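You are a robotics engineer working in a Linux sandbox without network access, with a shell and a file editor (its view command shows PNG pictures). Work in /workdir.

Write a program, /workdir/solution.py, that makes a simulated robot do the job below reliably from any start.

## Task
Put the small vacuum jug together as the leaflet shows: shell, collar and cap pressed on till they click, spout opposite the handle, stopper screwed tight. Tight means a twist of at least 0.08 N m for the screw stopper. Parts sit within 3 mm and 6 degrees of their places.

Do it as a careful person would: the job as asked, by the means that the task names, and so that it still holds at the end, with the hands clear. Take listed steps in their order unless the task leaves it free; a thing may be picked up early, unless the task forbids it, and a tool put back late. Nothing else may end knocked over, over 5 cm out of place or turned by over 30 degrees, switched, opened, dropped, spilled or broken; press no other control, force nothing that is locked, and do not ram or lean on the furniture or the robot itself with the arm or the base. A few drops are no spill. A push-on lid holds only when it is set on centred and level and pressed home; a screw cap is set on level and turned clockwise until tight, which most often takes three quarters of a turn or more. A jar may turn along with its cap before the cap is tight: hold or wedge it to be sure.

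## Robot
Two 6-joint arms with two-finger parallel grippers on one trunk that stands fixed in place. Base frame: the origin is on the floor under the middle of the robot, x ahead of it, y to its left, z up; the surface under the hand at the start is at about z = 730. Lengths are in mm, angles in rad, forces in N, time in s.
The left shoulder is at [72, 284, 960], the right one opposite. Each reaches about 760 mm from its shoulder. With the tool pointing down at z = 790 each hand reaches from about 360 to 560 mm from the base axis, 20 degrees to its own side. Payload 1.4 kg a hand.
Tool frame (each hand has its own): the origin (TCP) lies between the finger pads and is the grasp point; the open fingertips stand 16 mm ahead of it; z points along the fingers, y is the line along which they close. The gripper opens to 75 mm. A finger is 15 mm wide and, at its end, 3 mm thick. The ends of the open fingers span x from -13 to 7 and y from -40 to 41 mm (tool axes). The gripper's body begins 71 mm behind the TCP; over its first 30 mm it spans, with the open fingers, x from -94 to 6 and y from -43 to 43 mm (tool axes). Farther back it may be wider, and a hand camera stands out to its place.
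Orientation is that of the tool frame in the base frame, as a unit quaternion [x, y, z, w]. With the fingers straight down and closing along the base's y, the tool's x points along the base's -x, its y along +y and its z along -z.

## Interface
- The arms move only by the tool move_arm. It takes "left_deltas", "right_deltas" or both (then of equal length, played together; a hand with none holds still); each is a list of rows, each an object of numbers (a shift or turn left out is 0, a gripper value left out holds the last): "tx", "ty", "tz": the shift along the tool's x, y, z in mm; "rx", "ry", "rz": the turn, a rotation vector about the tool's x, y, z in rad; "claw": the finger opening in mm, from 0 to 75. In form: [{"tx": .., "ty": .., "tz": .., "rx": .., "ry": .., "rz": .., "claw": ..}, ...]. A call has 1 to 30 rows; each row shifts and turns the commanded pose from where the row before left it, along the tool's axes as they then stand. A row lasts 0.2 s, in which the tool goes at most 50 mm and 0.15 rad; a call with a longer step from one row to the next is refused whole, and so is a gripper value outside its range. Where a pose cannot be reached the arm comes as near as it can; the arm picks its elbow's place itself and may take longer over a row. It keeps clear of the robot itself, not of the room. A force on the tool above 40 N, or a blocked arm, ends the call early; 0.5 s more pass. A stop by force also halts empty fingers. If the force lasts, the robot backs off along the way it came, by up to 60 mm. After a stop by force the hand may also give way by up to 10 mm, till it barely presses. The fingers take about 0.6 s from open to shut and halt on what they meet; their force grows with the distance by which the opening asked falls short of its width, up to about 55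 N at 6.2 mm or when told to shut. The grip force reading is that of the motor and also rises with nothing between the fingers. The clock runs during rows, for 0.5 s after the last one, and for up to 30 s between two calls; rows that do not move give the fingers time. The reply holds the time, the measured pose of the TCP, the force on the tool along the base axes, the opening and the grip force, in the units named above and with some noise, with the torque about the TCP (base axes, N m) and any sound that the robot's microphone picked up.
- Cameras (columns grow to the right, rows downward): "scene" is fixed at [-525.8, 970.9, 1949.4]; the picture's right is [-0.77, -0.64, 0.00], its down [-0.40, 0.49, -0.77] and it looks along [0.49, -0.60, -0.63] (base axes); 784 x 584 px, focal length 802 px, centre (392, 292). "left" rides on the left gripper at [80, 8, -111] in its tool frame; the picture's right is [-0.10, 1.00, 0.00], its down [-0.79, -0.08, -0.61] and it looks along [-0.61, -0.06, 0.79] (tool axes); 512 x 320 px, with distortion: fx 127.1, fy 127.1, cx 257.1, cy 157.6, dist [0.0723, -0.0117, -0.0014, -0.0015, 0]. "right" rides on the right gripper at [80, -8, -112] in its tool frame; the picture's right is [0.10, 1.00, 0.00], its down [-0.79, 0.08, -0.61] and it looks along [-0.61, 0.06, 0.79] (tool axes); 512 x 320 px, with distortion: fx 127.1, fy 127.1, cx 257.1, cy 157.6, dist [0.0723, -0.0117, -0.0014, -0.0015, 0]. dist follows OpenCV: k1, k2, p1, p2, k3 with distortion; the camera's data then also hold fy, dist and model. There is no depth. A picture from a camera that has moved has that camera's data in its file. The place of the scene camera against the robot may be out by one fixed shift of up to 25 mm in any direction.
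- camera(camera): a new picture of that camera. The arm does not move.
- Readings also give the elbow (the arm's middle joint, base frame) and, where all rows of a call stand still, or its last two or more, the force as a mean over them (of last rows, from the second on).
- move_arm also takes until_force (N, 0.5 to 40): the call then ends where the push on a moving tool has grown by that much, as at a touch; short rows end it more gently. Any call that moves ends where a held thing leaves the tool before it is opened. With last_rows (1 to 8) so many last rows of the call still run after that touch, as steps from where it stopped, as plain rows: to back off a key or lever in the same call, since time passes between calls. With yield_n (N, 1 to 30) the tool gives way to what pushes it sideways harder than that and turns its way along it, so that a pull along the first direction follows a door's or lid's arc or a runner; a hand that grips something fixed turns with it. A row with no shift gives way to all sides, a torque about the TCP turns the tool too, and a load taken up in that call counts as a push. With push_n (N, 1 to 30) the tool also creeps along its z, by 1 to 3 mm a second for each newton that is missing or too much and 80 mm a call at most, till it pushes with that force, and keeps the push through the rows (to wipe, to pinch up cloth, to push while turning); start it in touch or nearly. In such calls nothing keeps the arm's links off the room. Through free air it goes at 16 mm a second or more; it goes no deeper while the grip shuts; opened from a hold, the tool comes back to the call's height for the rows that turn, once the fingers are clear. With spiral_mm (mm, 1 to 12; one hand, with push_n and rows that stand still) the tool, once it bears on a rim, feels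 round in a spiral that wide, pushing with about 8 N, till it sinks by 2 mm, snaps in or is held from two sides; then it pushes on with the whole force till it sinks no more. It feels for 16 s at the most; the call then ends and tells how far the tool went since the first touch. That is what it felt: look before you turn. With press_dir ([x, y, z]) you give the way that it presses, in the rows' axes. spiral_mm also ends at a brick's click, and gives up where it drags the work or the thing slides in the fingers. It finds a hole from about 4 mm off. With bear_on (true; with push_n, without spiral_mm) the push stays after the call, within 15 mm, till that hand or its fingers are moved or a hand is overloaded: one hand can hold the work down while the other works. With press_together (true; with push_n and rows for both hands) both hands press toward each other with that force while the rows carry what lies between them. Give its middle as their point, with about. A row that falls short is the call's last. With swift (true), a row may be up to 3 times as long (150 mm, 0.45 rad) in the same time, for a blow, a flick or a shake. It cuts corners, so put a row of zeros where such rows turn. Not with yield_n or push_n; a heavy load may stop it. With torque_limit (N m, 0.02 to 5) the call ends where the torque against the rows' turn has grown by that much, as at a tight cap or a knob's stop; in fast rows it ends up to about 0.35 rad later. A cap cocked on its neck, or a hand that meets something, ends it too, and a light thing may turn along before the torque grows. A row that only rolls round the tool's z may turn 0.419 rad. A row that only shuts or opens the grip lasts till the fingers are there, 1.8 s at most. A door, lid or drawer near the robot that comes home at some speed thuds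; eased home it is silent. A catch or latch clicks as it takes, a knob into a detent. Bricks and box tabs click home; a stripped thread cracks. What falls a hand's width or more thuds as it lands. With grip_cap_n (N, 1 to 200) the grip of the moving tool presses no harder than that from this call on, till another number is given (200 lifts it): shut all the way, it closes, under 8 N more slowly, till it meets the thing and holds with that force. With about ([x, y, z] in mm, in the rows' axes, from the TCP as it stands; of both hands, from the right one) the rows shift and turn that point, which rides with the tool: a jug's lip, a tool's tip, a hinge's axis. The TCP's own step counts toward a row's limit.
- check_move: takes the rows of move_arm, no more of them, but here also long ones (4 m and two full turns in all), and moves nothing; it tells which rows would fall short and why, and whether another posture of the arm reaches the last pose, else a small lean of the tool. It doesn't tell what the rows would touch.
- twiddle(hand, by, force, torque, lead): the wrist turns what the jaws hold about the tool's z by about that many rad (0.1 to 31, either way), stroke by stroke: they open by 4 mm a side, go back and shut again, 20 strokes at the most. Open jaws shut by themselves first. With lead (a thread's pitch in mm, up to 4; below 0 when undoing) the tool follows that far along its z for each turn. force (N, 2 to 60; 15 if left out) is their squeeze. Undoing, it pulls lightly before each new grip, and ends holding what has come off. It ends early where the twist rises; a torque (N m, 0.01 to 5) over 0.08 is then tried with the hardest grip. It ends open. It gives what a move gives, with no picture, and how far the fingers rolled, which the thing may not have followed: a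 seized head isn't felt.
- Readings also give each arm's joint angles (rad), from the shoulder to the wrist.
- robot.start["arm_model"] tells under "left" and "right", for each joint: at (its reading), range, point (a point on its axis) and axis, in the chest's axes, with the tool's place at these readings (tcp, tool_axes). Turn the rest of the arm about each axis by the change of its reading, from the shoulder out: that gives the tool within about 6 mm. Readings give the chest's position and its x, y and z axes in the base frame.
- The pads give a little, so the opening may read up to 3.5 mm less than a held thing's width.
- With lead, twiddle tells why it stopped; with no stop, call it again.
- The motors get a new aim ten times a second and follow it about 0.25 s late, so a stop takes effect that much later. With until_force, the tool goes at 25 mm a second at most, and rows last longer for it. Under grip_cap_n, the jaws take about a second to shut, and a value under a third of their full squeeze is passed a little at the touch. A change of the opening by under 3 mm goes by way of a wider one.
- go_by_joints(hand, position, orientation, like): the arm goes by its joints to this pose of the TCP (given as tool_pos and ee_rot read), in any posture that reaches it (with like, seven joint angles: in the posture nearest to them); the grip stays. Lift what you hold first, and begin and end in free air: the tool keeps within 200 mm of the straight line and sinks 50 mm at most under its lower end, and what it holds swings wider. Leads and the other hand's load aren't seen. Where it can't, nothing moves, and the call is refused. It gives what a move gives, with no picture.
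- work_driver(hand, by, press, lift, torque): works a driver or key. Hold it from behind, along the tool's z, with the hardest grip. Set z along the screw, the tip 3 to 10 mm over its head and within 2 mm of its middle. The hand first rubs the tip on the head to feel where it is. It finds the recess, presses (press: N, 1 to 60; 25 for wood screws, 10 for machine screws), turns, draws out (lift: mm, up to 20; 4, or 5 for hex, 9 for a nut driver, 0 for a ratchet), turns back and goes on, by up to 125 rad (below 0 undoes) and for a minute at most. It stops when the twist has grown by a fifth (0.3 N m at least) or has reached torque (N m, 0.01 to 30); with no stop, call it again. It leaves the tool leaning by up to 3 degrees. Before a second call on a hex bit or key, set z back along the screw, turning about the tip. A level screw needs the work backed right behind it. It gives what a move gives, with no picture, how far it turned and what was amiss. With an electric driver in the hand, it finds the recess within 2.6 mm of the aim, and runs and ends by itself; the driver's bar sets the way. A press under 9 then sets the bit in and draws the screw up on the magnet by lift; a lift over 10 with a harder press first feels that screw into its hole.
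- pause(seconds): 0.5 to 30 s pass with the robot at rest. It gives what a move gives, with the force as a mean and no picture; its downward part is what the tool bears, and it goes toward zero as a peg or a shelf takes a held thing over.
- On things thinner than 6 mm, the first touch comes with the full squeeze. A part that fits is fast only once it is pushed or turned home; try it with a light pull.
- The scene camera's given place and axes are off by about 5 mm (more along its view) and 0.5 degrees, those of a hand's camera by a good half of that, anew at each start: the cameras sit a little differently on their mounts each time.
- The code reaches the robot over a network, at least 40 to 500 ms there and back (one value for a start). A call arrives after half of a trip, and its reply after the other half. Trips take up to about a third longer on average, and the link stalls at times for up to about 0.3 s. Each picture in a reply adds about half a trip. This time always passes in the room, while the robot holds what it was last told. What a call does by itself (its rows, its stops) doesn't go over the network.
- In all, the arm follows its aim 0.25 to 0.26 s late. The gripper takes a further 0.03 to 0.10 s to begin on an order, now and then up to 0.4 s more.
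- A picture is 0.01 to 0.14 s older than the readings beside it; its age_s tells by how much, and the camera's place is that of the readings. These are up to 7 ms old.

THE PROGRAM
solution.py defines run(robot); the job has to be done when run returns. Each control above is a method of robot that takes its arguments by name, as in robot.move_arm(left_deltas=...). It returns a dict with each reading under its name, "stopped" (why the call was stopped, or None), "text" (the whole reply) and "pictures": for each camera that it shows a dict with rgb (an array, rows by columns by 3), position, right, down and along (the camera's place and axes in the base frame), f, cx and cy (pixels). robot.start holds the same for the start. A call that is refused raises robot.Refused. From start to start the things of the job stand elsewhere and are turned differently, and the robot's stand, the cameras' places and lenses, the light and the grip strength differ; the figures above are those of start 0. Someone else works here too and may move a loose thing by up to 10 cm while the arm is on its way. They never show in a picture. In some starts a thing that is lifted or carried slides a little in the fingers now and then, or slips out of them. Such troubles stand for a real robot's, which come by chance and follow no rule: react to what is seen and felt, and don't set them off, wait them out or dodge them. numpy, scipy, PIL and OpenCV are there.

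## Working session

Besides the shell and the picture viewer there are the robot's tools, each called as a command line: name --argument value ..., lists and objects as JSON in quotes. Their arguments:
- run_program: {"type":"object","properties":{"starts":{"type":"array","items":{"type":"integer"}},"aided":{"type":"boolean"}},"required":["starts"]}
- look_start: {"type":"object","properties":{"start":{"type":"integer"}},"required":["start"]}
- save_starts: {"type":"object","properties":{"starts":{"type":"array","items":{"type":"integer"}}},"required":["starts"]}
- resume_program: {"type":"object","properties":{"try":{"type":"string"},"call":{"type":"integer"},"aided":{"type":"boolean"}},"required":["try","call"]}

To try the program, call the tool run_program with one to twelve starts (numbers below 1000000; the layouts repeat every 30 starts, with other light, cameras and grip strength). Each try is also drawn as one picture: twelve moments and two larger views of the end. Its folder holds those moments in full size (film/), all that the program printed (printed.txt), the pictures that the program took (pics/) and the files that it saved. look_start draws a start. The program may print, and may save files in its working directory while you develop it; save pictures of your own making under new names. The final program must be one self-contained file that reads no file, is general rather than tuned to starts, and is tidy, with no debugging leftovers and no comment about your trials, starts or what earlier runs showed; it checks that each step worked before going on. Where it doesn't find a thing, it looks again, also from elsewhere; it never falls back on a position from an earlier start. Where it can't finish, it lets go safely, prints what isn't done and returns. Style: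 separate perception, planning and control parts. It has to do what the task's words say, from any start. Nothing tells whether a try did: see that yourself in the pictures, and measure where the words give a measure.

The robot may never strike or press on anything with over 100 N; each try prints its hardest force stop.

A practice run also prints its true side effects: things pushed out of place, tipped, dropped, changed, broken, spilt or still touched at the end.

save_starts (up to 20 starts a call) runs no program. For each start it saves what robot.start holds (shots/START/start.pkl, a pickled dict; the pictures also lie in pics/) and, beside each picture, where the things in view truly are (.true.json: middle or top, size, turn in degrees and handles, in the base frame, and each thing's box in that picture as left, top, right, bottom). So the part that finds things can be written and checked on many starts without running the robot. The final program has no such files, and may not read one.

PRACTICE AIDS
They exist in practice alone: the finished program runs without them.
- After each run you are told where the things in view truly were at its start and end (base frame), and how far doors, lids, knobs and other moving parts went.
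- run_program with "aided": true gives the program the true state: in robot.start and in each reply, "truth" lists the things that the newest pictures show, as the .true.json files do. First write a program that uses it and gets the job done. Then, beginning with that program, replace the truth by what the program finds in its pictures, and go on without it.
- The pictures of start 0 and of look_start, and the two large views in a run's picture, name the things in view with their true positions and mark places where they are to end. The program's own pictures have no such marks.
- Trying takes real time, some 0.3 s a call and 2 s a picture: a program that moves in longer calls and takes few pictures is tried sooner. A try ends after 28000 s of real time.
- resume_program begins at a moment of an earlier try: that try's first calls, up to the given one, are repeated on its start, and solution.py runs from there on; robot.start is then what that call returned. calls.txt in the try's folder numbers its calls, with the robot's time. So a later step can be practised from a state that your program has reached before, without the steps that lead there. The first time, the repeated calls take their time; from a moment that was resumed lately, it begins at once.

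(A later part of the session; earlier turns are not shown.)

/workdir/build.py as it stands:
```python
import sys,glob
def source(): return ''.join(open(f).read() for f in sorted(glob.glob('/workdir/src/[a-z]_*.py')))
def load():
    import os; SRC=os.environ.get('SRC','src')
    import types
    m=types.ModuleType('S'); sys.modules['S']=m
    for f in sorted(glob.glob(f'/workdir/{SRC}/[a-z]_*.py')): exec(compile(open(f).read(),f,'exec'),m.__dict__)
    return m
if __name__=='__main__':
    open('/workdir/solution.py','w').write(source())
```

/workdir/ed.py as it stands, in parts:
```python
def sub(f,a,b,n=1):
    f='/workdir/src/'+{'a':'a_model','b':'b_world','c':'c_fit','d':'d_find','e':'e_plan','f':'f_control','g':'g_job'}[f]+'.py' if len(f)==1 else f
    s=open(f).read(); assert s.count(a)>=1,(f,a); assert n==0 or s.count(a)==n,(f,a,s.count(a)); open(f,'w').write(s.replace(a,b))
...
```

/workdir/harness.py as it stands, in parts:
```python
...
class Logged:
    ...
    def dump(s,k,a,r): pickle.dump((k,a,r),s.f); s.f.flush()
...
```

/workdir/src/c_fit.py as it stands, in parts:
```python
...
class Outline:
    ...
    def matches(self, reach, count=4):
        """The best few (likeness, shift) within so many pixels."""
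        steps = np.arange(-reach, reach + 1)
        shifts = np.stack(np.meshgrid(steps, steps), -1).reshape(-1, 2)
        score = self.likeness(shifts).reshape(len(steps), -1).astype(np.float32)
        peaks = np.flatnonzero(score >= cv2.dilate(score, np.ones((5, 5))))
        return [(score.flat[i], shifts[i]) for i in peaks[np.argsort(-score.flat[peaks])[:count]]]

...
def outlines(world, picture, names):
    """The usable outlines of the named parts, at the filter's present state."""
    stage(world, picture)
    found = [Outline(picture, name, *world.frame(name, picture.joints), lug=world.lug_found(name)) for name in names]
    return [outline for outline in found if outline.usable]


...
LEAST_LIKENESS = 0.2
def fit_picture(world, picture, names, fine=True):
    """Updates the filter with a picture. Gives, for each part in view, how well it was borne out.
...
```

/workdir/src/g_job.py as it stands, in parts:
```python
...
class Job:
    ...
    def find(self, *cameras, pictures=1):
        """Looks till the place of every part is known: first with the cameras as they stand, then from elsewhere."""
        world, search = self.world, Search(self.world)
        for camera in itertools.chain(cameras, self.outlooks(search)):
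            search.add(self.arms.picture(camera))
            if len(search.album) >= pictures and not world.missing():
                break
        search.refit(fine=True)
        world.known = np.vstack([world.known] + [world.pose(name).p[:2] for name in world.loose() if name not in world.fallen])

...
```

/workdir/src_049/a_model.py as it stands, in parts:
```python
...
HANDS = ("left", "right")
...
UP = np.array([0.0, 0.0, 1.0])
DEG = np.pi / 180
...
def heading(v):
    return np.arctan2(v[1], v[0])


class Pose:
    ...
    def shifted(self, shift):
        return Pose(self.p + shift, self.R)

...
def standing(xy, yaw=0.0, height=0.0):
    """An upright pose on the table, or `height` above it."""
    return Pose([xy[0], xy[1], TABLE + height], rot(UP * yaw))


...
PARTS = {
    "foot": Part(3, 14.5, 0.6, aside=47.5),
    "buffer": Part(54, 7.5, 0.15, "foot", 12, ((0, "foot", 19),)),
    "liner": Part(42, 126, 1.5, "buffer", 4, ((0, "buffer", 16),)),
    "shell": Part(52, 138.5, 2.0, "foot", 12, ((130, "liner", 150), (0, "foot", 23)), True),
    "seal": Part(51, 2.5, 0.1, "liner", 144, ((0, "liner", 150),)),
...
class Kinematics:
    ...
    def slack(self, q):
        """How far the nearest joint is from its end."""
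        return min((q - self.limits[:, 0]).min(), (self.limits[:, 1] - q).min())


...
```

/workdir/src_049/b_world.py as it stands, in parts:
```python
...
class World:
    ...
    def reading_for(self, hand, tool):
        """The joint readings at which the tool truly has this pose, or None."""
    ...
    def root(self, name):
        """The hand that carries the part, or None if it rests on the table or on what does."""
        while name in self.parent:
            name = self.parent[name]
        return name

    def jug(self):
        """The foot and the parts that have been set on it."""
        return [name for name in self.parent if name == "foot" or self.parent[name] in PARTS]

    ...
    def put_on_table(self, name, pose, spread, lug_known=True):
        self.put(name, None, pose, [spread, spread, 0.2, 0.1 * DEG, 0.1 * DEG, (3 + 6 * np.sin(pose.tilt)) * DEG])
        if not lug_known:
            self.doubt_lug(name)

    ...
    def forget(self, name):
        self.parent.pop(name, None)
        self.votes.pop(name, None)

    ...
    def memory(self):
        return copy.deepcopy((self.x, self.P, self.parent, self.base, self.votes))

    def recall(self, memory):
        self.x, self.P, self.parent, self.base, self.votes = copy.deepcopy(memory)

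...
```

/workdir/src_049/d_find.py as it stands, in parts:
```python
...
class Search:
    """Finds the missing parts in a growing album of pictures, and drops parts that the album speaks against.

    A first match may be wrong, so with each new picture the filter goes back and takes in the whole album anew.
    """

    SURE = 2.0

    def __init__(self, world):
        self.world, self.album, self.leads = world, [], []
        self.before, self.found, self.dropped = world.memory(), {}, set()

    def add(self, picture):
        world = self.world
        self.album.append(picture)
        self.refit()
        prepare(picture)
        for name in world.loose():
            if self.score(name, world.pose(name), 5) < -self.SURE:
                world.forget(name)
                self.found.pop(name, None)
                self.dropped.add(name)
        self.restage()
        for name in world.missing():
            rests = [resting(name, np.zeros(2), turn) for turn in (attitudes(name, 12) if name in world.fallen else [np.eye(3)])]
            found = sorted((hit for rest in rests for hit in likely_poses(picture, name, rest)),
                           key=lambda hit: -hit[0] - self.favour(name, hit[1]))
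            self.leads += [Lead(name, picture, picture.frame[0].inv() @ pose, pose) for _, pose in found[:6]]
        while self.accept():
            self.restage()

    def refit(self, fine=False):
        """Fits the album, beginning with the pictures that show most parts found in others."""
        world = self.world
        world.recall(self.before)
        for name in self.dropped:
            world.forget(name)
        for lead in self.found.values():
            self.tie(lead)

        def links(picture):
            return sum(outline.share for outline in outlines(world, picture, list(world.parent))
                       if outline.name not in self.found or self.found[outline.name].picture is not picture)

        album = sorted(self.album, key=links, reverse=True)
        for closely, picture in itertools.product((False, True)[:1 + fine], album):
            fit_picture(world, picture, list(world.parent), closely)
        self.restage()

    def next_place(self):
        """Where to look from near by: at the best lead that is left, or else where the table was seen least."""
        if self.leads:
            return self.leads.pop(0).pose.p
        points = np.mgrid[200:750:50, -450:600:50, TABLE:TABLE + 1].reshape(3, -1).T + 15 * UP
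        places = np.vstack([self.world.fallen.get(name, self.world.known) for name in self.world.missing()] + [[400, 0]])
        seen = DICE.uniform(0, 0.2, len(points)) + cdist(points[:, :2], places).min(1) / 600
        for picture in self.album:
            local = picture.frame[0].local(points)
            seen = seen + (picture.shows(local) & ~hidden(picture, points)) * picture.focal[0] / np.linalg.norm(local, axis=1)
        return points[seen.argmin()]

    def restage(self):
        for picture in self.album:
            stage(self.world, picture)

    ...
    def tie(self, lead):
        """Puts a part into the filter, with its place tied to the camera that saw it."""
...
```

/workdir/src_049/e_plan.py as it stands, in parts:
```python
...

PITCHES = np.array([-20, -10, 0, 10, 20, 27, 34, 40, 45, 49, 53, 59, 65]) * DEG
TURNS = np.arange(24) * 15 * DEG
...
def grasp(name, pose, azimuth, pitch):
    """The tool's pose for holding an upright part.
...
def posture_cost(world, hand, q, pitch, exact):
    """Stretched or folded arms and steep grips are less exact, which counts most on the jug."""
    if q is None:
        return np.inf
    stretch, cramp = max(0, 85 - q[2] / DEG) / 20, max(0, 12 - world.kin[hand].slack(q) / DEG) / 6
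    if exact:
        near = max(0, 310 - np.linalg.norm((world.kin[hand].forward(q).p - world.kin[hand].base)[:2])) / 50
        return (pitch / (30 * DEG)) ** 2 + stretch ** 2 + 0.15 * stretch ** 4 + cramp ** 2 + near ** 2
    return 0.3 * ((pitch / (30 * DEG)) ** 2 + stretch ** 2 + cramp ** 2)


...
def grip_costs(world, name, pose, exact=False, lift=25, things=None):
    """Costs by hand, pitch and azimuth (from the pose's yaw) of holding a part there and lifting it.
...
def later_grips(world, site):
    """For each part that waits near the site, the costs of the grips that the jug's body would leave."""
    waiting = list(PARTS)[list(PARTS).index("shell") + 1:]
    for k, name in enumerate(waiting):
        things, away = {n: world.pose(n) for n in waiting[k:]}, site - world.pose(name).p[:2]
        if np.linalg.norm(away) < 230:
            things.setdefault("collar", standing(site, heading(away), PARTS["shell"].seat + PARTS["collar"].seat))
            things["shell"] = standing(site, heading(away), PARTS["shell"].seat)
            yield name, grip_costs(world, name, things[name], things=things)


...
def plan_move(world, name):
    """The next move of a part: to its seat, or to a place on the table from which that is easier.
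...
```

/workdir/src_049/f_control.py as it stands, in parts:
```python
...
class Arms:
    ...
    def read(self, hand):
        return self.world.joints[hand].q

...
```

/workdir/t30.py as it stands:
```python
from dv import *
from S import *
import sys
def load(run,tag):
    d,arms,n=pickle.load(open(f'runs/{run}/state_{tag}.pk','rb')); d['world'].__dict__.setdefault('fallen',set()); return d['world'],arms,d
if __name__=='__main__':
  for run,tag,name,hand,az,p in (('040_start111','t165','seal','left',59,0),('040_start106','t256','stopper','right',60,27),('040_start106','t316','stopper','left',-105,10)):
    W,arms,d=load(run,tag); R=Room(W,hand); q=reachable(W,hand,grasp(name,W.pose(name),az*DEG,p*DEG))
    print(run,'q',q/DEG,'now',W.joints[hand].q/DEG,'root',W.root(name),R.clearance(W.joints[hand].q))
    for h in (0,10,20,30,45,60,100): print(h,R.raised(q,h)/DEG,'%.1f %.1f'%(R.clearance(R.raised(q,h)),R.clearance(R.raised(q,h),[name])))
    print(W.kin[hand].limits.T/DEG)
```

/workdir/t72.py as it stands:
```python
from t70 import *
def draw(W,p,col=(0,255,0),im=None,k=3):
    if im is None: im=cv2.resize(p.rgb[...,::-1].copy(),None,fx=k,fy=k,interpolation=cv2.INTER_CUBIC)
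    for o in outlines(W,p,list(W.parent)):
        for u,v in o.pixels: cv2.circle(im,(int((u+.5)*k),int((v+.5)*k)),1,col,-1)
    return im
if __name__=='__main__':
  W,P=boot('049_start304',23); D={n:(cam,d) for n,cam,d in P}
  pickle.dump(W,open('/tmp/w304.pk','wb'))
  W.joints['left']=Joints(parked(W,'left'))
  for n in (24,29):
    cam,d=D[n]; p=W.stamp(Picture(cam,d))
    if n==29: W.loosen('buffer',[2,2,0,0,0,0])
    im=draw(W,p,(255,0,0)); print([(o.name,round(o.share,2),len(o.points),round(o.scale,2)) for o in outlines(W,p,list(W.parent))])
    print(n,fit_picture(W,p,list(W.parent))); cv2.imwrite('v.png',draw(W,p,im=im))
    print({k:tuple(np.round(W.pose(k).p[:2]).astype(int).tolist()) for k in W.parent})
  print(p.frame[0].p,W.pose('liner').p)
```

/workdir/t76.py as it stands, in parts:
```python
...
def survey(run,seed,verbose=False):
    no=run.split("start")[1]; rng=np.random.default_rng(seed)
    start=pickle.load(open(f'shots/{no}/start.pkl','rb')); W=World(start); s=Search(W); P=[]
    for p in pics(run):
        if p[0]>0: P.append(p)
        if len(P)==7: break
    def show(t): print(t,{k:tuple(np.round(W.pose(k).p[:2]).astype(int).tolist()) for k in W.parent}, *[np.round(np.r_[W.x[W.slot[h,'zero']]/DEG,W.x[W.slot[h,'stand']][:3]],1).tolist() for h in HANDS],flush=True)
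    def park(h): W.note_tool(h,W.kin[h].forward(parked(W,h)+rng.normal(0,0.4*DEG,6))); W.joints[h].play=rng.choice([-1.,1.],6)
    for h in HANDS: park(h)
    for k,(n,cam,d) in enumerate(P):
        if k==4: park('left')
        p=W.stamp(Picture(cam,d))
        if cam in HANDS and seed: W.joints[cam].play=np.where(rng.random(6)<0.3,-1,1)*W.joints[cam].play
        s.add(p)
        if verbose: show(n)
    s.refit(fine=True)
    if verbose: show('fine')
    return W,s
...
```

View /workdir/v.png

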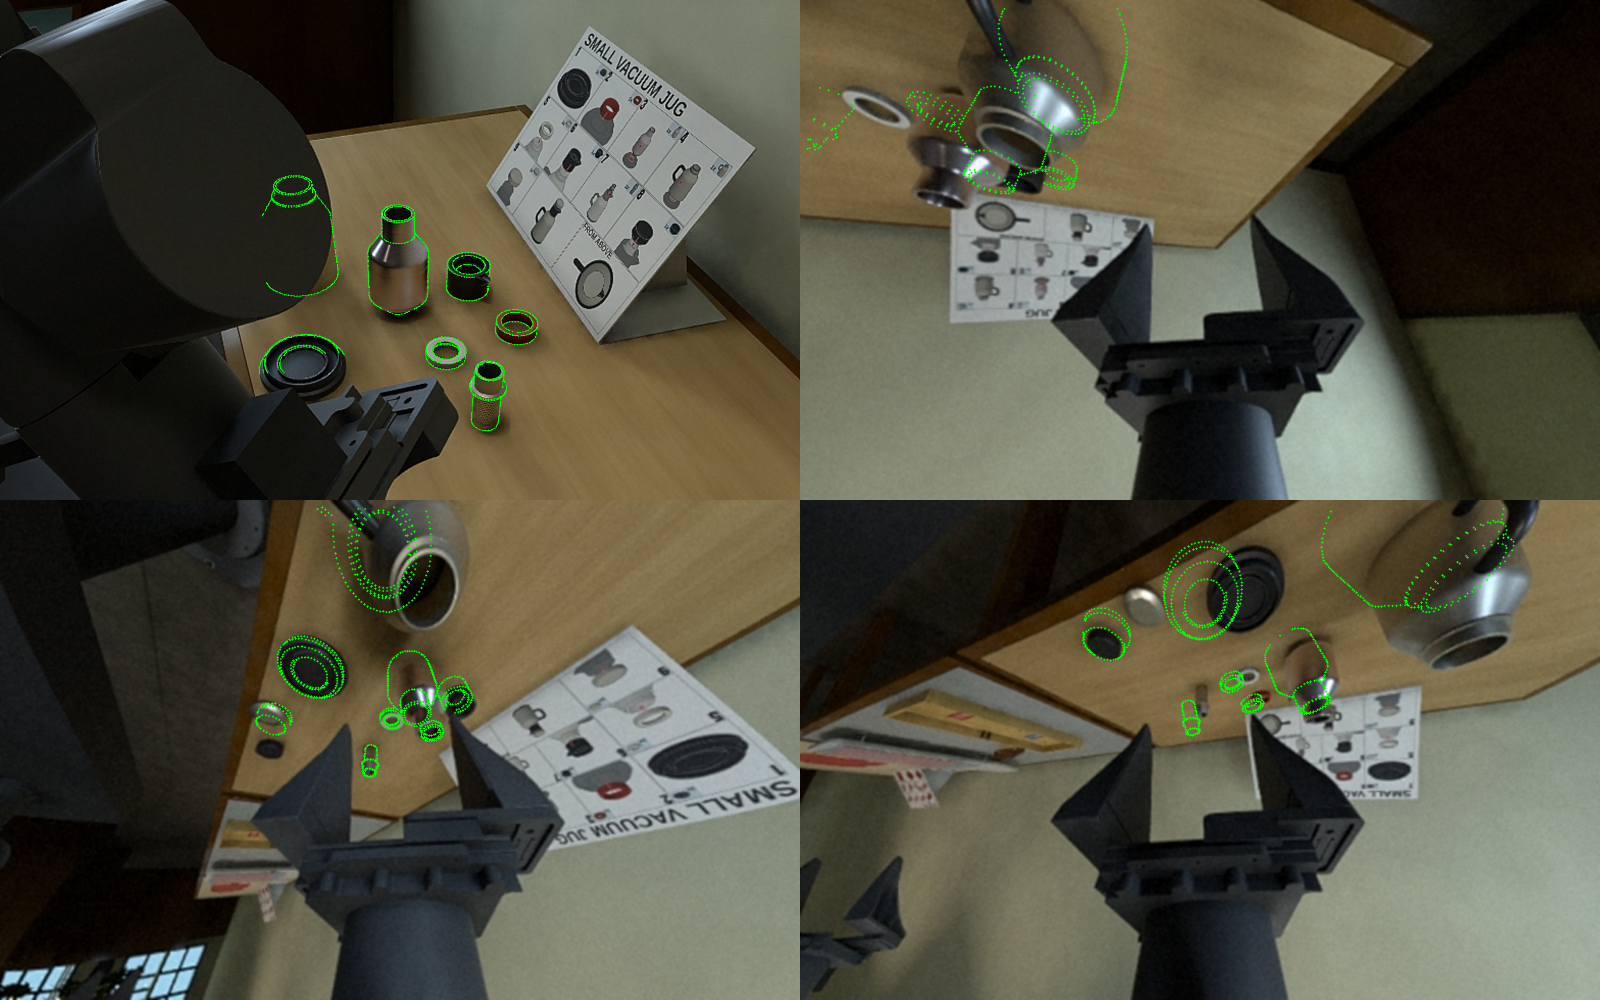

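```bash
cd /workdir; cat ed.py; python - <<'E'
from ed import *
sub('d','''    A first match may be wrong, so with each new picture the filter goes back and takes in the whole album anew.
''','''    A first match may be wrong, so with each new picture the filter also goes back and takes in the whole album anew.
''')
sub('d','''        self.album.append(picture)
        self.refit()
''','''        self.album.append(picture)
        fit_picture(world, picture, list(world.parent), fine=False)
        self.refit()
''')
s=open('src/d_find.py').read()
a=s.index('    def refit(self, fine=False):'); b=s.index('    def next_place(self):')
s=s[:a]+'''    def refit(self):
        """Fits the album anew, and keeps that fit if the pictures bear it out better than the present one."""
        world = self.world
        agreement, present = self.agreement(), world.memory()
        world.recall(self.before)
        for name in self.dropped:
            world.forget(name)
        for lead in self.found.values():
            self.tie(lead)
        self.fit_album(fine=False)
        if self.agreement() < agreement:
            world.recall(present)
        self.restage()

    def fit_album(self, fine):
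        """Fits the pictures, first those that show most parts found in others."""
        world = self.world

        def links(picture):
            return sum(outline.share for outline in outlines(world, picture, list(world.parent))
                       if outline.name not in self.found or self.found[outline.name].picture is not picture)

        for picture in sorted(self.album, key=links, reverse=True):
            fit_picture(world, picture, list(world.parent), fine)

    def agreement(self):
        shown = [outline for picture in self.album for outline in outlines(self.world, picture, list(self.world.parent))]
        return sum(min(len(outline.points), 120) * (outline.matches(2)[0][0] - LEAST_LIKENESS) for outline in shown)

    def finish(self):
        if self.found:
            self.refit()
        self.fit_album(fine=True)

'''+s[b:]
open('src/d_find.py','w').write(s)
sub('g','        search.refit(fine=True)\n','        search.finish()\n')
sub('e','''    waiting = list(PARTS)[list(PARTS).index("shell") + 1:]
''','''    waiting = [name for name in list(PARTS)[list(PARTS).index("shell") + 1:] if name in world.parent]
''')
E
grep -n "refit" src/*.py; python build.py; sed -i 's/s.refit(fine=True)/s.finish()/' t70.py t76.py
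export OMP_NUM_THREADS=1; (timeout 400 python t76.py 049_start304 0 5 > /tmp/a.txt &  timeout 400 python t76.py 049_start304 5 10 > /tmp/b.txt; wait); cat /tmp/a.txt /tmp/b.txt
```

```text
def sub(f,a,b,n=1):
    f='/workdir/src/'+{'a':'a_model','b':'b_world','c':'c_fit','d':'d_find','e':'e_plan','f':'f_control','g':'g_job'}[f]+'.py' if len(f)==1 else f
    s=open(f).read(); assert s.count(a)>=1,(f,a); assert n==0 or s.count(a)==n,(f,a,s.count(a)); open(f,'w').write(s.replace(a,b))
def between(f,a,b,new):
    f='/workdir/src/'+{'a':'a_model','b':'b_world','c':'c_fit','d':'d_find','e':'e_plan','f':'f_control','g':'g_job'}[f]+'.py' if len(f)==1 else f
    s=open(f).read(); assert s.count(a)==1,(a,s.count(a)); i=s.index(a); j=s.index(b,i+1) if b else len(s); open(f,'w').write(s[:i]+new+s[j:])
src/d_find.py:150:        self.refit()
src/d_find.py:166:    def refit(self):
src/d_find.py:197:            self.refit()
049_start304 0 missing [] err 3.9 spread 0.8 [0, 0, -1, -5, 2, 2, -24, 0, 2] [0, 0, 0, -3, -1, 3, -8, -10, -1] 40s
049_start304 1 missing [] err 3.8 spread 0.8 [0, 0, -1, -5, 1, 2, -24, 0, 2] [0, 0, 0, -3, -1, 3, -9, -9, 1] 36s
049_start304 2 missing [] err 3.7 spread 0.7 [0, 0, -1, -5, 2, 2, -23, 0, 1] [0, 0, 0, -3, -1, 3, -10, -9, 0] 37s
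049_start304 3 missing [] err 1.8 spread 0.8 [0, 1, -6, 1, 1, 2, -27, 1, -24] [0, 0, 0, -3, -1, 3, -11, -7, -1] 34s
049_start304 4 missing [] err 1.6 spread 1.3 [0, 1, -7, 1, 1, 2, -29, 1, -24] [0, 0, 0, -3, -1, 3, -12, -8, 0] 31s
049_start304 5 missing [] err 1.9 spread 0.7 [0, 1, -7, 1, 1, 2, -26, 2, -26] [0, 0, 0, -2, -1, 3, -10, -6, -4] 40s
049_start304 6 missing [] err 1.6 spread 1.0 [0, 0, -6, 1, 1, 2, -26, 1, -25] [0, 1, -1, -2, -1, 3, -12, -7, -2] 36s
049_start304 7 missing [] err 1.5 spread 1.4 [0, 1, -6, 0, 1, 2, -27, -1, -21] [0, 0, 0, -3, -1, 3, -11, -8, 0] 38s
049_start304 8 missing [] err 4.6 spread 0.5 [0, 1, -2, -5, 1, 2, -23, 0, 2] [0, 1, 0, -3, -1, 3, -11, -9, 2] 37s
049_start304 9 missing [] err 5.0 spread 1.9 [0, 1, -2, -5, 1, 2, -26, -3, 3] [0, 0, 0, -3, -1, 3, -3, -11, 0] 30s
```

```bash
cd /workdir; export OMP_NUM_THREADS=1; nohup python t76.py 049_start302,049_start303,049_start305,049_start306,049_start307,049_start308,049_start309,049_start310,049_start311,049_start300,049_start301 1 2 > /tmp/surv.txt 2>&1 &
cd /workdir; ls runs | grep -E "start(6|36|66|96|126|156|186|216|306)$"; ls runs/048_start216/*.pk runs/044_start126/*.pk runs/043_start6/*.pk | xargs -n1 basename | tr '\n' ' '; cat > t78.py <<'E'
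from t30 import *
for run,tag in (('048_start216','fell_stopper'),('044_start126','pre_stopper'),('043_start6','pre_stopper')):
    try: W,arms,d=load(run,tag)
    except Exception as e: print(run,e); continue
    W.fallen={}; W.failed={h:[] for h in HANDS}
    pose=W.pose('stopper'); print(run,pose.p,W.root('stopper'))
    c=grip_costs(W,'stopper',pose)
    for h,hand in enumerate(HANDS):
        print(hand,np.round(c[h].min(1),1))
        az=heading(pose.p-W.kin[hand].base)
        for p in (45,49,53,56,59,62,65):
            t=grasp('stopper',pose,az,p*DEG); o=[]
            for tt in (t,t.shifted(UP*25)):
                q=W.reading_for(hand,tt); o.append(None if q is None else (np.round(q/DEG).astype(int).tolist(),round(W.kin[hand].slack(q)/DEG,1)))
            if o[0]: print('  ',p,o)
print(W.kin['right'].limits.T/DEG)
E
python t78.py; grep -n "stopper" src/a_model.py
```

```text
038_start66
039_start66
040_start96
042_start6
043_start6
044_start126
048_start216
049_start306
log.pk state_found.pk log.pk state_pre_buffer.pk state_pre_cap.pk state_pre_collar.pk state_pre_infuser.pk state_pre_liner.pk state_pre_seal.pk state_pre_shell.pk state_pre_stopper.pk state_t51.pk log.pk rests.pk state_fell_cap.pk state_fell_collar.pk state_fell_stopper.pk state_turn101.pk state_turn171.pk state_turn195.pk state_turn76.pk 048_start216 [741.5  -98.81 729.96] None
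left [inf inf inf inf inf inf inf inf inf inf inf inf inf]
right [inf inf inf inf inf inf inf inf inf inf inf 7.1 6.3]
   59 [([16, 87, 25, 16, 89, -1], np.float64(6.6)), ([16, 84, 26, 18, 89, -1], np.float64(7.3))]
   62 [([16, 84, 31, 13, 89, -1], np.float64(12.4)), ([16, 81, 32, 15, 89, -1], np.float64(12.9))]
   65 [([16, 82, 35, 11, 89, -1], np.float64(16.7)), ([16, 79, 36, 13, 89, -1], np.float64(17.1))]
044_start126 [ 740.9  -102.34  729.73] None
left [inf inf inf inf inf inf inf inf inf inf inf inf inf]
right [inf inf inf inf inf inf inf inf inf inf inf 6.4 6. ]
   56 [([16, 88, 22, 18, 89, -1], np.float64(3.2)), ([16, 85, 23, 20, 89, -1], np.float64(4.2))]
   59 [([16, 85, 29, 14, 89, -1], np.float64(10.0)), ([16, 82, 29, 17, 89, -1], np.float64(10.5))]
   62 [([16, 83, 33, 12, 89, -1], np.float64(14.5)), ([16, 80, 34, 14, 89, -1], np.float64(14.9))]
   65 [([16, 81, 37, 10, 89, -1], np.float64(18.1)), ([16, 78, 37, 13, 89, -1], np.float64(18.5))]
043_start6 [Errno 2] No such file or directory: 'runs/043_start6/state_pre_stopper.pk'
[[-148.    -88.     18.74  -88.      2.   -118.  ]
 [ 173.    118.    175.     88.    178.    118.  ]]
292:    "stopper": Shape("black", [
344:    "stopper": Part(54, 13, 0.3, "collar", 33, ((0, "infuser", 80),)),
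345:    "cap": Part(60, 2.5, 0.2, "stopper", 17.2, ((0, "stopper", 27),), True),
```

```bash
cd /workdir; export OMP_NUM_THREADS=1; python - <<'E'
from ed import *
sub('e','45, 49, 53, 59, 65]) * DEG','45, 49, 53, 59, 62, 65]) * DEG')
sub('e','''    """Stretched or folded arms and steep grips are less exact, which counts most on the jug."""
''','''    """Stretched or folded arms and steep grips are less exact, which counts most on the jug. Short grips may slip."""
''')
sub('e','''    if exact:
        near =''','''    short = (max(0, pitch / DEG - 53) / 4) ** 2
    if exact:
        near =''')
sub('e','+ cramp ** 2 + near ** 2\n','+ cramp ** 2 + near ** 2 + short\n')
sub('e','+ stretch ** 2 + cramp ** 2)\n','+ stretch ** 2 + cramp ** 2) + short\n')
E
python build.py; cat > t79.py <<'E'
from t76 import *
W,s=survey('049_start306',1); pose=W.pose('stopper'); print(pose.p)
print(np.round(grip_costs(W,'stopper',pose)[1].min(1),1),np.round(W.x[W.slot['right','stand']][:3]))
for run,tag in (('048_start216','fell_stopper'),('044_start126','pre_stopper')):
    W,arms,d=load(run,tag); W.fallen={}; W.failed={h:[] for h in HANDS}
    print(np.round(grip_costs(W,'stopper',W.pose('stopper'))[1].min(1),1))
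    try:
        m,last=plan_move(W,'stopper'); print(m.hand,m.pitch/DEG,m.azimuth/DEG,m.goal.p,last)
    except Exception as e: print(repr(e))
E
python t79.py; cat /tmp/surv.txt; cat runs/049_start306/printed.txt
```

```text
[734.34 -95.82 729.92]
[inf inf inf inf inf inf inf inf inf inf inf inf inf inf] [-11.  -0.  -4.]
[ inf  inf  inf  inf  inf  inf  inf  inf  inf  inf  inf  9.4 11.6 15.3]
right 59.00000000000001 15.127256210490817 [393.91 180.85 762.94] True
[ inf  inf  inf  inf  inf  inf  inf  inf  inf  inf  inf  8.7 11.2 15. ]
right 59.00000000000001 15.446923343893866 [393.36  34.81 909.55] True
049_start302 1 missing [] err 6.6 spread 3.8 [0, 0, 0, 1, 1, -2, 4, 0, 7] [0, 0, 0, -2, 0, 0, -8, 3, 3] 34s
Trouble with the liner: stopped in row 9 (left hand): the held thing left the tool; the commanded pose is now the measured one
Trouble with the shell: stopped in row 8 (left hand): the held thing left the tool; the commanded pose is now the measured one
Trouble with the stopper: the fingers do not hold the stopper
Trouble with the stopper: the hand does not get to the stopper
Trouble with the stopper: no arm can bring the stopper to its place
Trouble with the stopper: no arm can bring the stopper to its place
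Trouble with the stopper: no arm can bring the stopper to its place
Trouble with the stopper: no arm can bring the stopper to its place
Trouble with the stopper: no arm can bring the stopper to its place
Trouble with the stopper: no arm can bring the stopper to its place
Stopped: gave up on the stopper
Not done: stopper, cap
```

```bash
cd /workdir; export OMP_NUM_THREADS=1; cat > t79.py <<'E'
from t76 import *
W,s=survey('049_start306',1); pickle.dump(W,open('/tmp/w306.pk','wb')); pose=W.pose('stopper'); print({k:np.round(W.pose(k).p[:2]).tolist() for k in W.parent})
print(np.round(W.x[W.slot['right','zero']]/DEG,1))
hand='right'; az=heading(pose.p-W.kin[hand].base)
for p in (53,56,59,62,65):
    t=grasp('stopper',pose,az,p*DEG); o=[]
    for tt in (t,t.shifted(UP*25)):
        q=W.reading_for(hand,tt); o.append(None if q is None else (np.round(q/DEG).astype(int).tolist(),round(W.kin[hand].slack(q)/DEG,1)))
    print('  ',p,o)
for n in ('buffer','liner','shell','seal','collar','infuser'): W.forget(n); W.put_on_table(n,standing(np.array([400,500.])),1)
print(np.round(grip_costs(W,'stopper',pose)[1].min(1),1))
E
python t79.py; cat /tmp/surv.txt; sed -n 1,135p src/a_model.py | grep -n -A32 "def gripper_balls"; sed -n 288,300p src/a_model.py; sed -n 320,348p src/a_model.py
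```

```text
{'foot': [602.0, -18.0], 'stopper': [734.0, -96.0], 'collar': [388.0, 185.0], 'shell': [452.0, 417.0], 'buffer': [628.0, 249.0], 'seal': [360.0, -82.0], 'infuser': [454.0, -337.0], 'liner': [509.0, 264.0], 'cap': [454.0, -246.0]}
[ 0.1  0.6 -0.5 -1.6  0.8  1.2]
   53 [None, None]
   56 [([17, 88, 21, 18, 89, -1], np.float64(2.4)), ([17, 85, 22, 21, 89, -1], np.float64(3.4))]
   59 [([17, 85, 28, 15, 89, -1], np.float64(9.5)), ([17, 82, 29, 17, 89, -1], np.float64(10.0))]
   62 [([17, 83, 33, 12, 89, -1], np.float64(14.1)), ([17, 80, 33, 15, 89, -1], np.float64(14.5))]
   65 [([17, 81, 37, 10, 89, -1], np.float64(17.8)), ([17, 78, 37, 13, 89, -1], np.float64(18.2))]
[inf inf inf inf inf inf inf inf inf inf inf inf inf inf]
049_start302 1 missing [] err 6.6 spread 3.8 [0, 0, 0, 1, 1, -2, 4, 0, 7] [0, 0, 0, -2, 0, 0, -8, 3, 3] 34s
049_start303 1 missing [] err 6.4 spread 1.9 [0, 0, 0, 1, -1, -3, 9, -5, -1] [0, 0, 0, -1, 1, -1, -3, -4, 1] 42s
049_start305 1 missing [] err 8.6 spread 2.2 [-1, 0, -1, 5, -1, 0, 10, 6, -9] [0, 1, -1, 1, -2, -2, -2, 3, -1] 36s
        [(29, 32, 8), (43, 38, 3)], [(27.5, 10.5, 41), (46, 3, 40.3), (29, 5, 19)]),
    "infuser": Shape("metal", [
        (0, 0, 0, 0), (15.7, 0, 0.8, 0.3), (15.8, 54, 0, 0), (20.4, 54, 0.7, 0.4), (20.5, 56, 0.7, 0.6),
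        (16, 56, 0, 0), (16, 80, 0.7, 0.2), (13.3, 80, 0.9, 0.8), (13.3, 2, 0, 0), (0, 2, 0, 0)]),
    "stopper": Shape("black", [
        (0, 0, 0, 0), (21, 0, 0.7, 0.2), (21, 8, 0, 0), (27, 8, 0.9, 0.9), (27, 25.5, 0.8, 0),
        (25.8, 27, 1, 0.4), (0, 27, 0, 0)]),
    "cap": Shape("metal", [
        (27.3, 0, 0.7, 0.7), (30, 0, 0.8, 0.6), (30, 10.8, 1, 0.8), (20, 15, 0.7, 0.4), (0, 15, 0, 0),
        (0, 9.8, 0, 0), (27.3, 9.8, 0, 0.8)]),
}



    width: float        # between the fingers
    tip: float          # height of the fingertips above its bottom
    weight: float       # N
    on: str = None      # the part that bears it
    seat: float = 0     # height of its bottom above that part's bottom
    gates: tuple = ()   # narrow places on the way down: (its own height, other part, that part's height)
    clicks: bool = False
    aside: float = 0    # how far from its axis it is held

    @property
    def heavy(self):
        """Whether it swings in the fingers by its own weight, unless it hangs upright."""
        return self.weight > 1


PARTS = {
    "foot": Part(3, 14.5, 0.6, aside=47.5),
    "buffer": Part(54, 7.5, 0.15, "foot", 12, ((0, "foot", 19),)),
    "liner": Part(42, 126, 1.5, "buffer", 4, ((0, "buffer", 16),)),
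    "shell": Part(52, 138.5, 2.0, "foot", 12, ((130, "liner", 150), (0, "foot", 23)), True),
    "seal": Part(51, 2.5, 0.1, "liner", 144, ((0, "liner", 150),)),
    "collar": Part(59, 22, 0.3, "shell", 134, ((0, "seal", 10), (0, "shell", 148)), True),
    "infuser": Part(32, 69, 0.2, "collar", -25, ((0, "collar", 29),)),
    "stopper": Part(54, 13, 0.3, "collar", 33, ((0, "infuser", 80),)),
    "cap": Part(60, 2.5, 0.2, "stopper", 17.2, ((0, "stopper", 27),), True),
}
```

```bash
cd /workdir; python build.py; python tidy.py; rm -rf src_050; cp -r src src_050; cp solution.py solution_050.py; python -c "import solution; print(solution.run)"; cat /tmp/surv.txt | cut -c1-70
```

```text
once: ['run', '__matmul__']
undefined top k
undefined top r
2662 lines, longest 146 over 125: 32
['import contextlib', 'import copy', 'import functools', 'import itertools', 'from typing import NamedTuple', 'import cv2', 'import numpy as np', 'from scipy.spatial import ConvexHull', 'from scipy.spatial.distance import cdist', 'from scipy.spatial.transform import Rotation', 'print("Trouble with the %s: %s" % (name, trouble))', 'print("Stopped: %s" % trouble)', 'print("Not done: " + ", ".join(left) if left else "The jug is put together.")']
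<function run at 0x7ffb2a5f31a0>
049_start302 1 missing [] err 6.6 spread 3.8 [0, 0, 0, 1, 1, -2, 4, 0,
049_start303 1 missing [] err 6.4 spread 1.9 [0, 0, 0, 1, -1, -3, 9, -
049_start305 1 missing [] err 8.6 spread 2.2 [-1, 0, -1, 5, -1, 0, 10,
```

run_program --starts '[312,313,314,315,316,317,318,319,320,333,334,336]'

```text
start 312: the program ran to its end; ended at 1340 s after 555 calls; force stops 0; side effects: none; picture: runs/052_start312/film.png
truly, at the start (base frame, mm): jug foot middle [247.0, 241.0, 741.0], turned 89.0 degrees; buffer ring middle [493.0, 163.0, 738.0], turned 165.0 degrees; silvered liner middle [495.0, 285.0, 805.0], turned 176.0 degrees; sealing ring middle [314.0, 45.0, 735.0], turned -86.0 degrees; tea infuser middle [295.0, -300.0, 770.0], turned 24.0 degrees; steel shell middle [363.0, 402.0, 804.0], turned -73.0 degrees; pouring collar middle [319.0, -118.0, 750.0], turned 72.0 degrees; screw stopper middle [466.0, -34.0, 743.0], turned -144.0 degrees; steel cap middle [385.0, 129.0, 737.0], turned -98.0 degrees; leaflet middle [681.0, 129.0, 863.0], turned -85.0 degrees
truly, at the end (base frame, mm): jug foot middle [372.0, 244.0, 741.0], turned 24.0 degrees; steel shell middle [389.0, 259.0, 816.0], turned -138.0 degrees; pouring collar middle [366.0, 238.0, 897.0], turned -139.0 degrees; screw stopper middle [372.0, 244.0, 923.0], turned 51.0 degrees; steel cap middle [372.0, 244.0, 934.0], turned -81.0 degrees
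Trouble with the collar: it is not clear which way the collar is turned
Trouble with the infuser: the infuser is not where it should be
The jug is put together.

start 313: the program ran to its end; ended at 1240 s after 491 calls; force stops 0; side effects: none; picture: runs/052_start313/film.png
truly, at the start (base frame, mm): jug foot middle [449.0, 148.0, 741.0], turned -117.0 degrees; buffer ring middle [288.0, 234.0, 738.0], turned 65.0 degrees; silvered liner middle [594.0, 307.0, 805.0], turned -160.0 degrees; sealing ring middle [608.0, -232.0, 735.0], turned -179.0 degrees; tea infuser middle [317.0, 128.0, 770.0], turned 3.0 degrees; steel shell middle [425.0, 341.0, 804.0], turned 73.0 degrees; pouring collar middle [436.0, -63.0, 750.0], turned -134.0 degrees; screw stopper middle [488.0, -296.0, 743.0], turned -139.0 degrees; steel cap middle [354.0, -284.0, 737.0], turned 85.0 degrees
truly, at the end (base frame, mm): jug foot middle [317.0, 4.0, 741.0], turned -148.0 degrees; steel shell middle [305.0, 23.0, 816.0], turned -57.0 degrees; pouring collar middle [322.0, -3.0, 897.0], turned -58.0 degrees; screw stopper middle [317.0, 4.0, 923.0], turned 73.0 degrees; steel cap middle [317.0, 4.0, 934.0], turned 131.0 degrees
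The jug is put together.

start 314: the program ran to its end; ended at 1458 s after 550 calls; force stops 0; side effects: none; picture: runs/052_start314/film.png
truly, at the start (base frame, mm): jug foot middle [477.0, 4.0, 741.0], turned 86.0 degrees; buffer ring middle [352.0, 194.0, 738.0], turned 19.0 degrees; silvered liner middle [633.0, -7.0, 805.0], turned 74.0 degrees; sealing ring middle [390.0, -290.0, 735.0], turned -56.0 degrees; tea infuser middle [464.0, -344.0, 770.0], turned -179.0 degrees; steel shell middle [550.0, 169.0, 804.0], turned -83.0 degrees; pouring collar middle [536.0, -187.0, 750.0], turned 61.0 degrees; screw stopper middle [427.0, -111.0, 743.0], turned 74.0 degrees; steel cap middle [728.0, -327.0, 737.0], turned 91.0 degrees
truly, at the end (base frame, mm): jug foot middle [478.0, 5.0, 741.0], turned 83.0 degrees; steel shell middle [479.0, 28.0, 816.0], turned -94.0 degrees; pouring collar middle [477.0, -3.0, 897.0], turned -92.0 degrees; screw stopper middle [478.0, 5.0, 923.0], turned -109.0 degrees; steel cap middle [478.0, 5.0, 934.0], turned 128.0 degrees
Trouble with the liner: stopped in row 7 (right hand): the held thing left the tool; the commanded pose is now the measured one
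The jug is put together.

start 315: the program ran to its end; ended at 1172 s after 476 calls; force stops 0; side effects: none; picture: runs/052_start315/film.png
truly, at the start (base frame, mm): jug foot middle [450.0, 54.0, 741.0], turned 164.0 degrees; buffer ring middle [347.0, 182.0, 738.0], turned 100.0 degrees; silvered liner middle [493.0, -194.0, 805.0], turned -150.0 degrees; sealing ring middle [632.0, -313.0, 735.0], turned 31.0 degrees; tea infuser middle [365.0, -243.0, 770.0], turned 163.0 degrees; steel shell middle [495.0, 376.0, 804.0], turned -26.0 degrees; pouring collar middle [358.0, -157.0, 750.0], turned 75.0 degrees; screw stopper middle [395.0, -430.0, 743.0], turned -17.0 degrees; steel cap middle [363.0, -330.0, 737.0], turned 174.0 degrees
truly, at the end (base frame, mm): jug foot middle [347.0, -8.0, 741.0], turned 142.0 degrees; steel shell middle [327.0, 0.0, 816.0], turned -21.0 degrees; pouring collar middle [356.0, -11.0, 897.0], turned -22.0 degrees; screw stopper middle [347.0, -8.0, 923.0], turned -143.0 degrees; steel cap middle [347.0, -8.0, 934.0], turned -143.0 degrees
Trouble with the seal: the seal is not where it should be
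The jug is put together.

start 316: the program ran to its end; ended at 1096 s after 478 calls; force stops 0; side effects: none; picture: runs/052_start316/film.png
truly, at the start (base frame, mm): jug foot middle [357.0, 55.0, 741.0], turned 158.0 degrees; buffer ring middle [234.0, 101.0, 738.0], turned -158.0 degrees; silvered liner middle [565.0, 338.0, 805.0], turned -164.0 degrees; sealing ring middle [354.0, 190.0, 735.0], turned -30.0 degrees; tea infuser middle [508.0, 152.0, 770.0], turned 140.0 degrees; steel shell middle [363.0, 407.0, 804.0], turned 170.0 degrees; pouring collar middle [423.0, -209.0, 750.0], turned -28.0 degrees; screw stopper middle [240.0, 18.0, 743.0], turned 171.0 degrees; steel cap middle [548.0, -73.0, 737.0], turned -5.0 degrees; leaflet middle [718.0, 38.0, 863.0], turned -91.0 degrees
truly, at the end (base frame, mm): jug foot middle [356.0, 60.0, 741.0], turned 151.0 degrees; steel shell middle [354.0, 38.0, 816.0], turned 82.0 degrees; pouring collar middle [358.0, 68.0, 897.0], turned 83.0 degrees; screw stopper middle [356.0, 60.0, 923.0], turned -3.0 degrees; steel cap middle [356.0, 60.0, 934.0], turned 16.0 degrees
Trouble with the liner: the liner is not where it should be
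The jug is put together.

start 317: the program ran to its end; ended at 999 s after 443 calls; force stops 0; side effects: none; picture: runs/052_start317/film.png
truly, at the start (base frame, mm): jug foot middle [378.0, 50.0, 741.0], turned 75.0 degrees; buffer ring middle [313.0, -68.0, 738.0], turned 69.0 degrees; silvered liner middle [557.0, 173.0, 805.0], turned -64.0 degrees; sealing ring middle [500.0, -139.0, 735.0], turned -28.0 degrees; tea infuser middle [464.0, -215.0, 770.0], turned -99.0 degrees; steel shell middle [427.0, 382.0, 804.0], turned 10.0 degrees; pouring collar middle [350.0, -206.0, 750.0], turned 24.0 degrees; screw stopper middle [536.0, 66.0, 743.0], turned -127.0 degrees; steel cap middle [345.0, -339.0, 737.0], turned -126.0 degrees
truly, at the end (base frame, mm): jug foot middle [378.0, 51.0, 741.0], turned 73.0 degrees; steel shell middle [358.0, 41.0, 816.0], turned 25.0 degrees; pouring collar middle [386.0, 54.0, 897.0], turned 24.0 degrees; screw stopper middle [378.0, 51.0, 923.0], turned 48.0 degrees; steel cap middle [378.0, 51.0, 934.0], turned -71.0 degrees
The jug is put together.

start 318: the program ran to its end; ended at 1449 s after 605 calls; force stops 0; side effects: none; picture: runs/052_start318/film.png
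truly, at the start (base frame, mm): jug foot middle [521.0, 191.0, 741.0], turned 145.0 degrees; buffer ring middle [393.0, 152.0, 738.0], turned 111.0 degrees; silvered liner middle [530.0, -3.0, 805.0], turned -108.0 degrees; sealing ring middle [651.0, -61.0, 735.0], turned 128.0 degrees; tea infuser middle [506.0, -260.0, 770.0], turned -38.0 degrees; steel shell middle [463.0, 400.0, 804.0], turned 108.0 degrees; pouring collar middle [332.0, 6.0, 750.0], turned 97.0 degrees; screw stopper middle [610.0, -328.0, 743.0], turned 45.0 degrees; steel cap middle [463.0, -134.0, 737.0], turned 74.0 degrees
truly, at the end (base frame, mm): jug foot middle [522.0, 192.0, 741.0], turned 143.0 degrees; steel shell middle [527.0, 170.0, 816.0], turned 103.0 degrees; pouring collar middle [520.0, 200.0, 897.0], turned 104.0 degrees; screw stopper middle [522.0, 192.0, 923.0], turned -56.0 degrees; steel cap middle [522.0, 192.0, 934.0], turned 104.0 degrees
Trouble with the stopper: the stopper is not where it should be
Trouble with the stopper: a joint of the jug has come apart
The jug is put together.

start 319: the program ran to its end; ended at 1612 s after 621 calls; force stops 0; side effects: none; picture: runs/052_start319/film.png
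truly, at the start (base frame, mm): jug foot middle [443.0, 251.0, 741.0], turned 103.0 degrees; buffer ring middle [549.0, 113.0, 738.0], turned 154.0 degrees; silvered liner middle [308.0, 159.0, 805.0], turned -110.0 degrees; sealing ring middle [359.0, -164.0, 735.0], turned -82.0 degrees; tea infuser middle [625.0, -118.0, 770.0], turned 68.0 degrees; steel shell middle [584.0, 470.0, 804.0], turned -22.0 degrees; pouring collar middle [469.0, -5.0, 750.0], turned 172.0 degrees; screw stopper middle [366.0, -2.0, 743.0], turned 82.0 degrees; steel cap middle [463.0, -252.0, 737.0], turned -139.0 degrees; leaflet middle [744.0, 154.0, 863.0], turned -83.0 degrees
truly, at the end (base frame, mm): jug foot middle [437.0, 254.0, 741.0], turned 94.0 degrees; steel shell middle [446.0, 274.0, 816.0], turned -114.0 degrees; pouring collar middle [434.0, 246.0, 897.0], turned -113.0 degrees; screw stopper middle [437.0, 254.0, 923.0], turned -78.0 degrees; steel cap middle [437.0, 254.0, 934.0], turned -41.0 degrees
Trouble with the shell: the hand does not get to the shell
Trouble with the shell: the hand does not get to the shell
Trouble with the cap: the cap is not where it should be
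The jug is put together.

start 320: the program ran to its end; ended at 1105 s after 461 calls; force stops 0; side effects: none; picture: runs/052_start320/film.png
truly, at the start (base frame, mm): jug foot middle [364.0, 128.0, 741.0], turned 83.0 degrees; buffer ring middle [527.0, 93.0, 738.0], turned -100.0 degrees; silvered liner middle [339.0, 268.0, 805.0], turned 52.0 degrees; sealing ring middle [338.0, -173.0, 735.0], turned 110.0 degrees; tea infuser middle [480.0, -92.0, 770.0], turned -28.0 degrees; steel shell middle [429.0, 451.0, 804.0], turned -28.0 degrees; pouring collar middle [567.0, -39.0, 750.0], turned -75.0 degrees; screw stopper middle [400.0, -6.0, 743.0], turned -83.0 degrees; steel cap middle [581.0, -204.0, 737.0], turned 7.0 degrees
truly, at the end (base frame, mm): jug foot middle [364.0, 130.0, 741.0], turned 81.0 degrees; steel shell middle [354.0, 150.0, 816.0], turned -63.0 degrees; pouring collar middle [368.0, 122.0, 897.0], turned -64.0 degrees; screw stopper middle [364.0, 130.0, 923.0], turned 86.0 degrees; steel cap middle [364.0, 130.0, 934.0], turned 49.0 degrees
The jug is put together.

start 333: the program ran to its end; ended at 1180 s after 494 calls; force stops 0; side effects: none; picture: runs/052_start333/film.png
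truly, at the start (base frame, mm): jug foot middle [440.0, 105.0, 741.0], turned 59.0 degrees; buffer ring middle [304.0, 213.0, 738.0], turned -79.0 degrees; silvered liner middle [513.0, 251.0, 805.0], turned -35.0 degrees; sealing ring middle [421.0, -81.0, 735.0], turned 125.0 degrees; tea infuser middle [550.0, -41.0, 770.0], turned 144.0 degrees; steel shell middle [303.0, 406.0, 804.0], turned 157.0 degrees; pouring collar middle [291.0, 5.0, 750.0], turned -178.0 degrees; screw stopper middle [406.0, -210.0, 743.0], turned 5.0 degrees; steel cap middle [539.0, -351.0, 737.0], turned -178.0 degrees; leaflet middle [718.0, 99.0, 863.0], turned -91.0 degrees
truly, at the end (base frame, mm): jug foot middle [437.0, 105.0, 741.0], turned 49.0 degrees; steel shell middle [440.0, 83.0, 816.0], turned 98.0 degrees; pouring collar middle [435.0, 114.0, 897.0], turned 98.0 degrees; screw stopper middle [437.0, 105.0, 923.0], turned -153.0 degrees; steel cap middle [437.0, 105.0, 934.0], turned -116.0 degrees
The jug is put together.

start 334: the program ran to its end; ended at 1245 s after 475 calls; force stops 0; side effects: none; picture: runs/052_start334/film.png
truly, at the start (base frame, mm): jug foot middle [365.0, 57.0, 741.0], turned 52.0 degrees; buffer ring middle [652.0, 46.0, 738.0], turned -172.0 degrees; silvered liner middle [519.0, 148.0, 805.0], turned 85.0 degrees; sealing ring middle [545.0, 30.0, 735.0], turned -19.0 degrees; tea infuser middle [550.0, -88.0, 770.0], turned 94.0 degrees; steel shell middle [386.0, 262.0, 804.0], turned 0.0 degrees; pouring collar middle [628.0, 147.0, 750.0], turned -75.0 degrees; screw stopper middle [348.0, -193.0, 743.0], turned -29.0 degrees; steel cap middle [323.0, -86.0, 737.0], turned -91.0 degrees
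truly, at the end (base frame, mm): jug foot middle [365.0, 56.0, 741.0], turned 50.0 degrees; steel shell middle [347.0, 68.0, 816.0], turned -32.0 degrees; pouring collar middle [373.0, 51.0, 897.0], turned -33.0 degrees; screw stopper middle [365.0, 56.0, 923.0], turned 175.0 degrees; steel cap middle [365.0, 56.0, 934.0], turned -62.0 degrees
Trouble with the shell: stopped in row 9 (left hand): the held thing left the tool; the commanded pose is now the measured one
The jug is put together.

start 336: the program ran to its end; ended at 1304 s after 576 calls; force stops 0; side effects: none; picture: runs/052_start336/film.png
truly, at the start (base frame, mm): jug foot middle [609.0, -18.0, 741.0], turned 102.0 degrees; buffer ring middle [635.0, 248.0, 738.0], turned -25.0 degrees; silvered liner middle [516.0, 263.0, 805.0], turned 19.0 degrees; sealing ring middle [367.0, -83.0, 735.0], turned 72.0 degrees; tea infuser middle [460.0, -336.0, 770.0], turned -90.0 degrees; steel shell middle [482.0, 413.0, 804.0], turned 175.0 degrees; pouring collar middle [387.0, 181.0, 750.0], turned -158.0 degrees; screw stopper middle [740.0, -96.0, 743.0], turned 158.0 degrees; steel cap middle [460.0, -245.0, 737.0], turned -5.0 degrees
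truly, at the end (base frame, mm): jug foot middle [391.0, 40.0, 741.0], turned 98.0 degrees; steel shell middle [409.0, 27.0, 816.0], turned 144.0 degrees; pouring collar middle [384.0, 44.0, 897.0], turned 147.0 degrees; screw stopper middle [391.0, 40.0, 923.0], turned 3.0 degrees; steel cap middle [391.0, 40.0, 934.0], turned 35.0 degrees
Trouble with the shell: the shell is not where it should be
Trouble with the collar: it is not clear which way the collar is turned
Trouble with the collar: it is not clear which way the collar is turned
Trouble with the stopper: the hand does not get to the stopper
The jug is put together.
```

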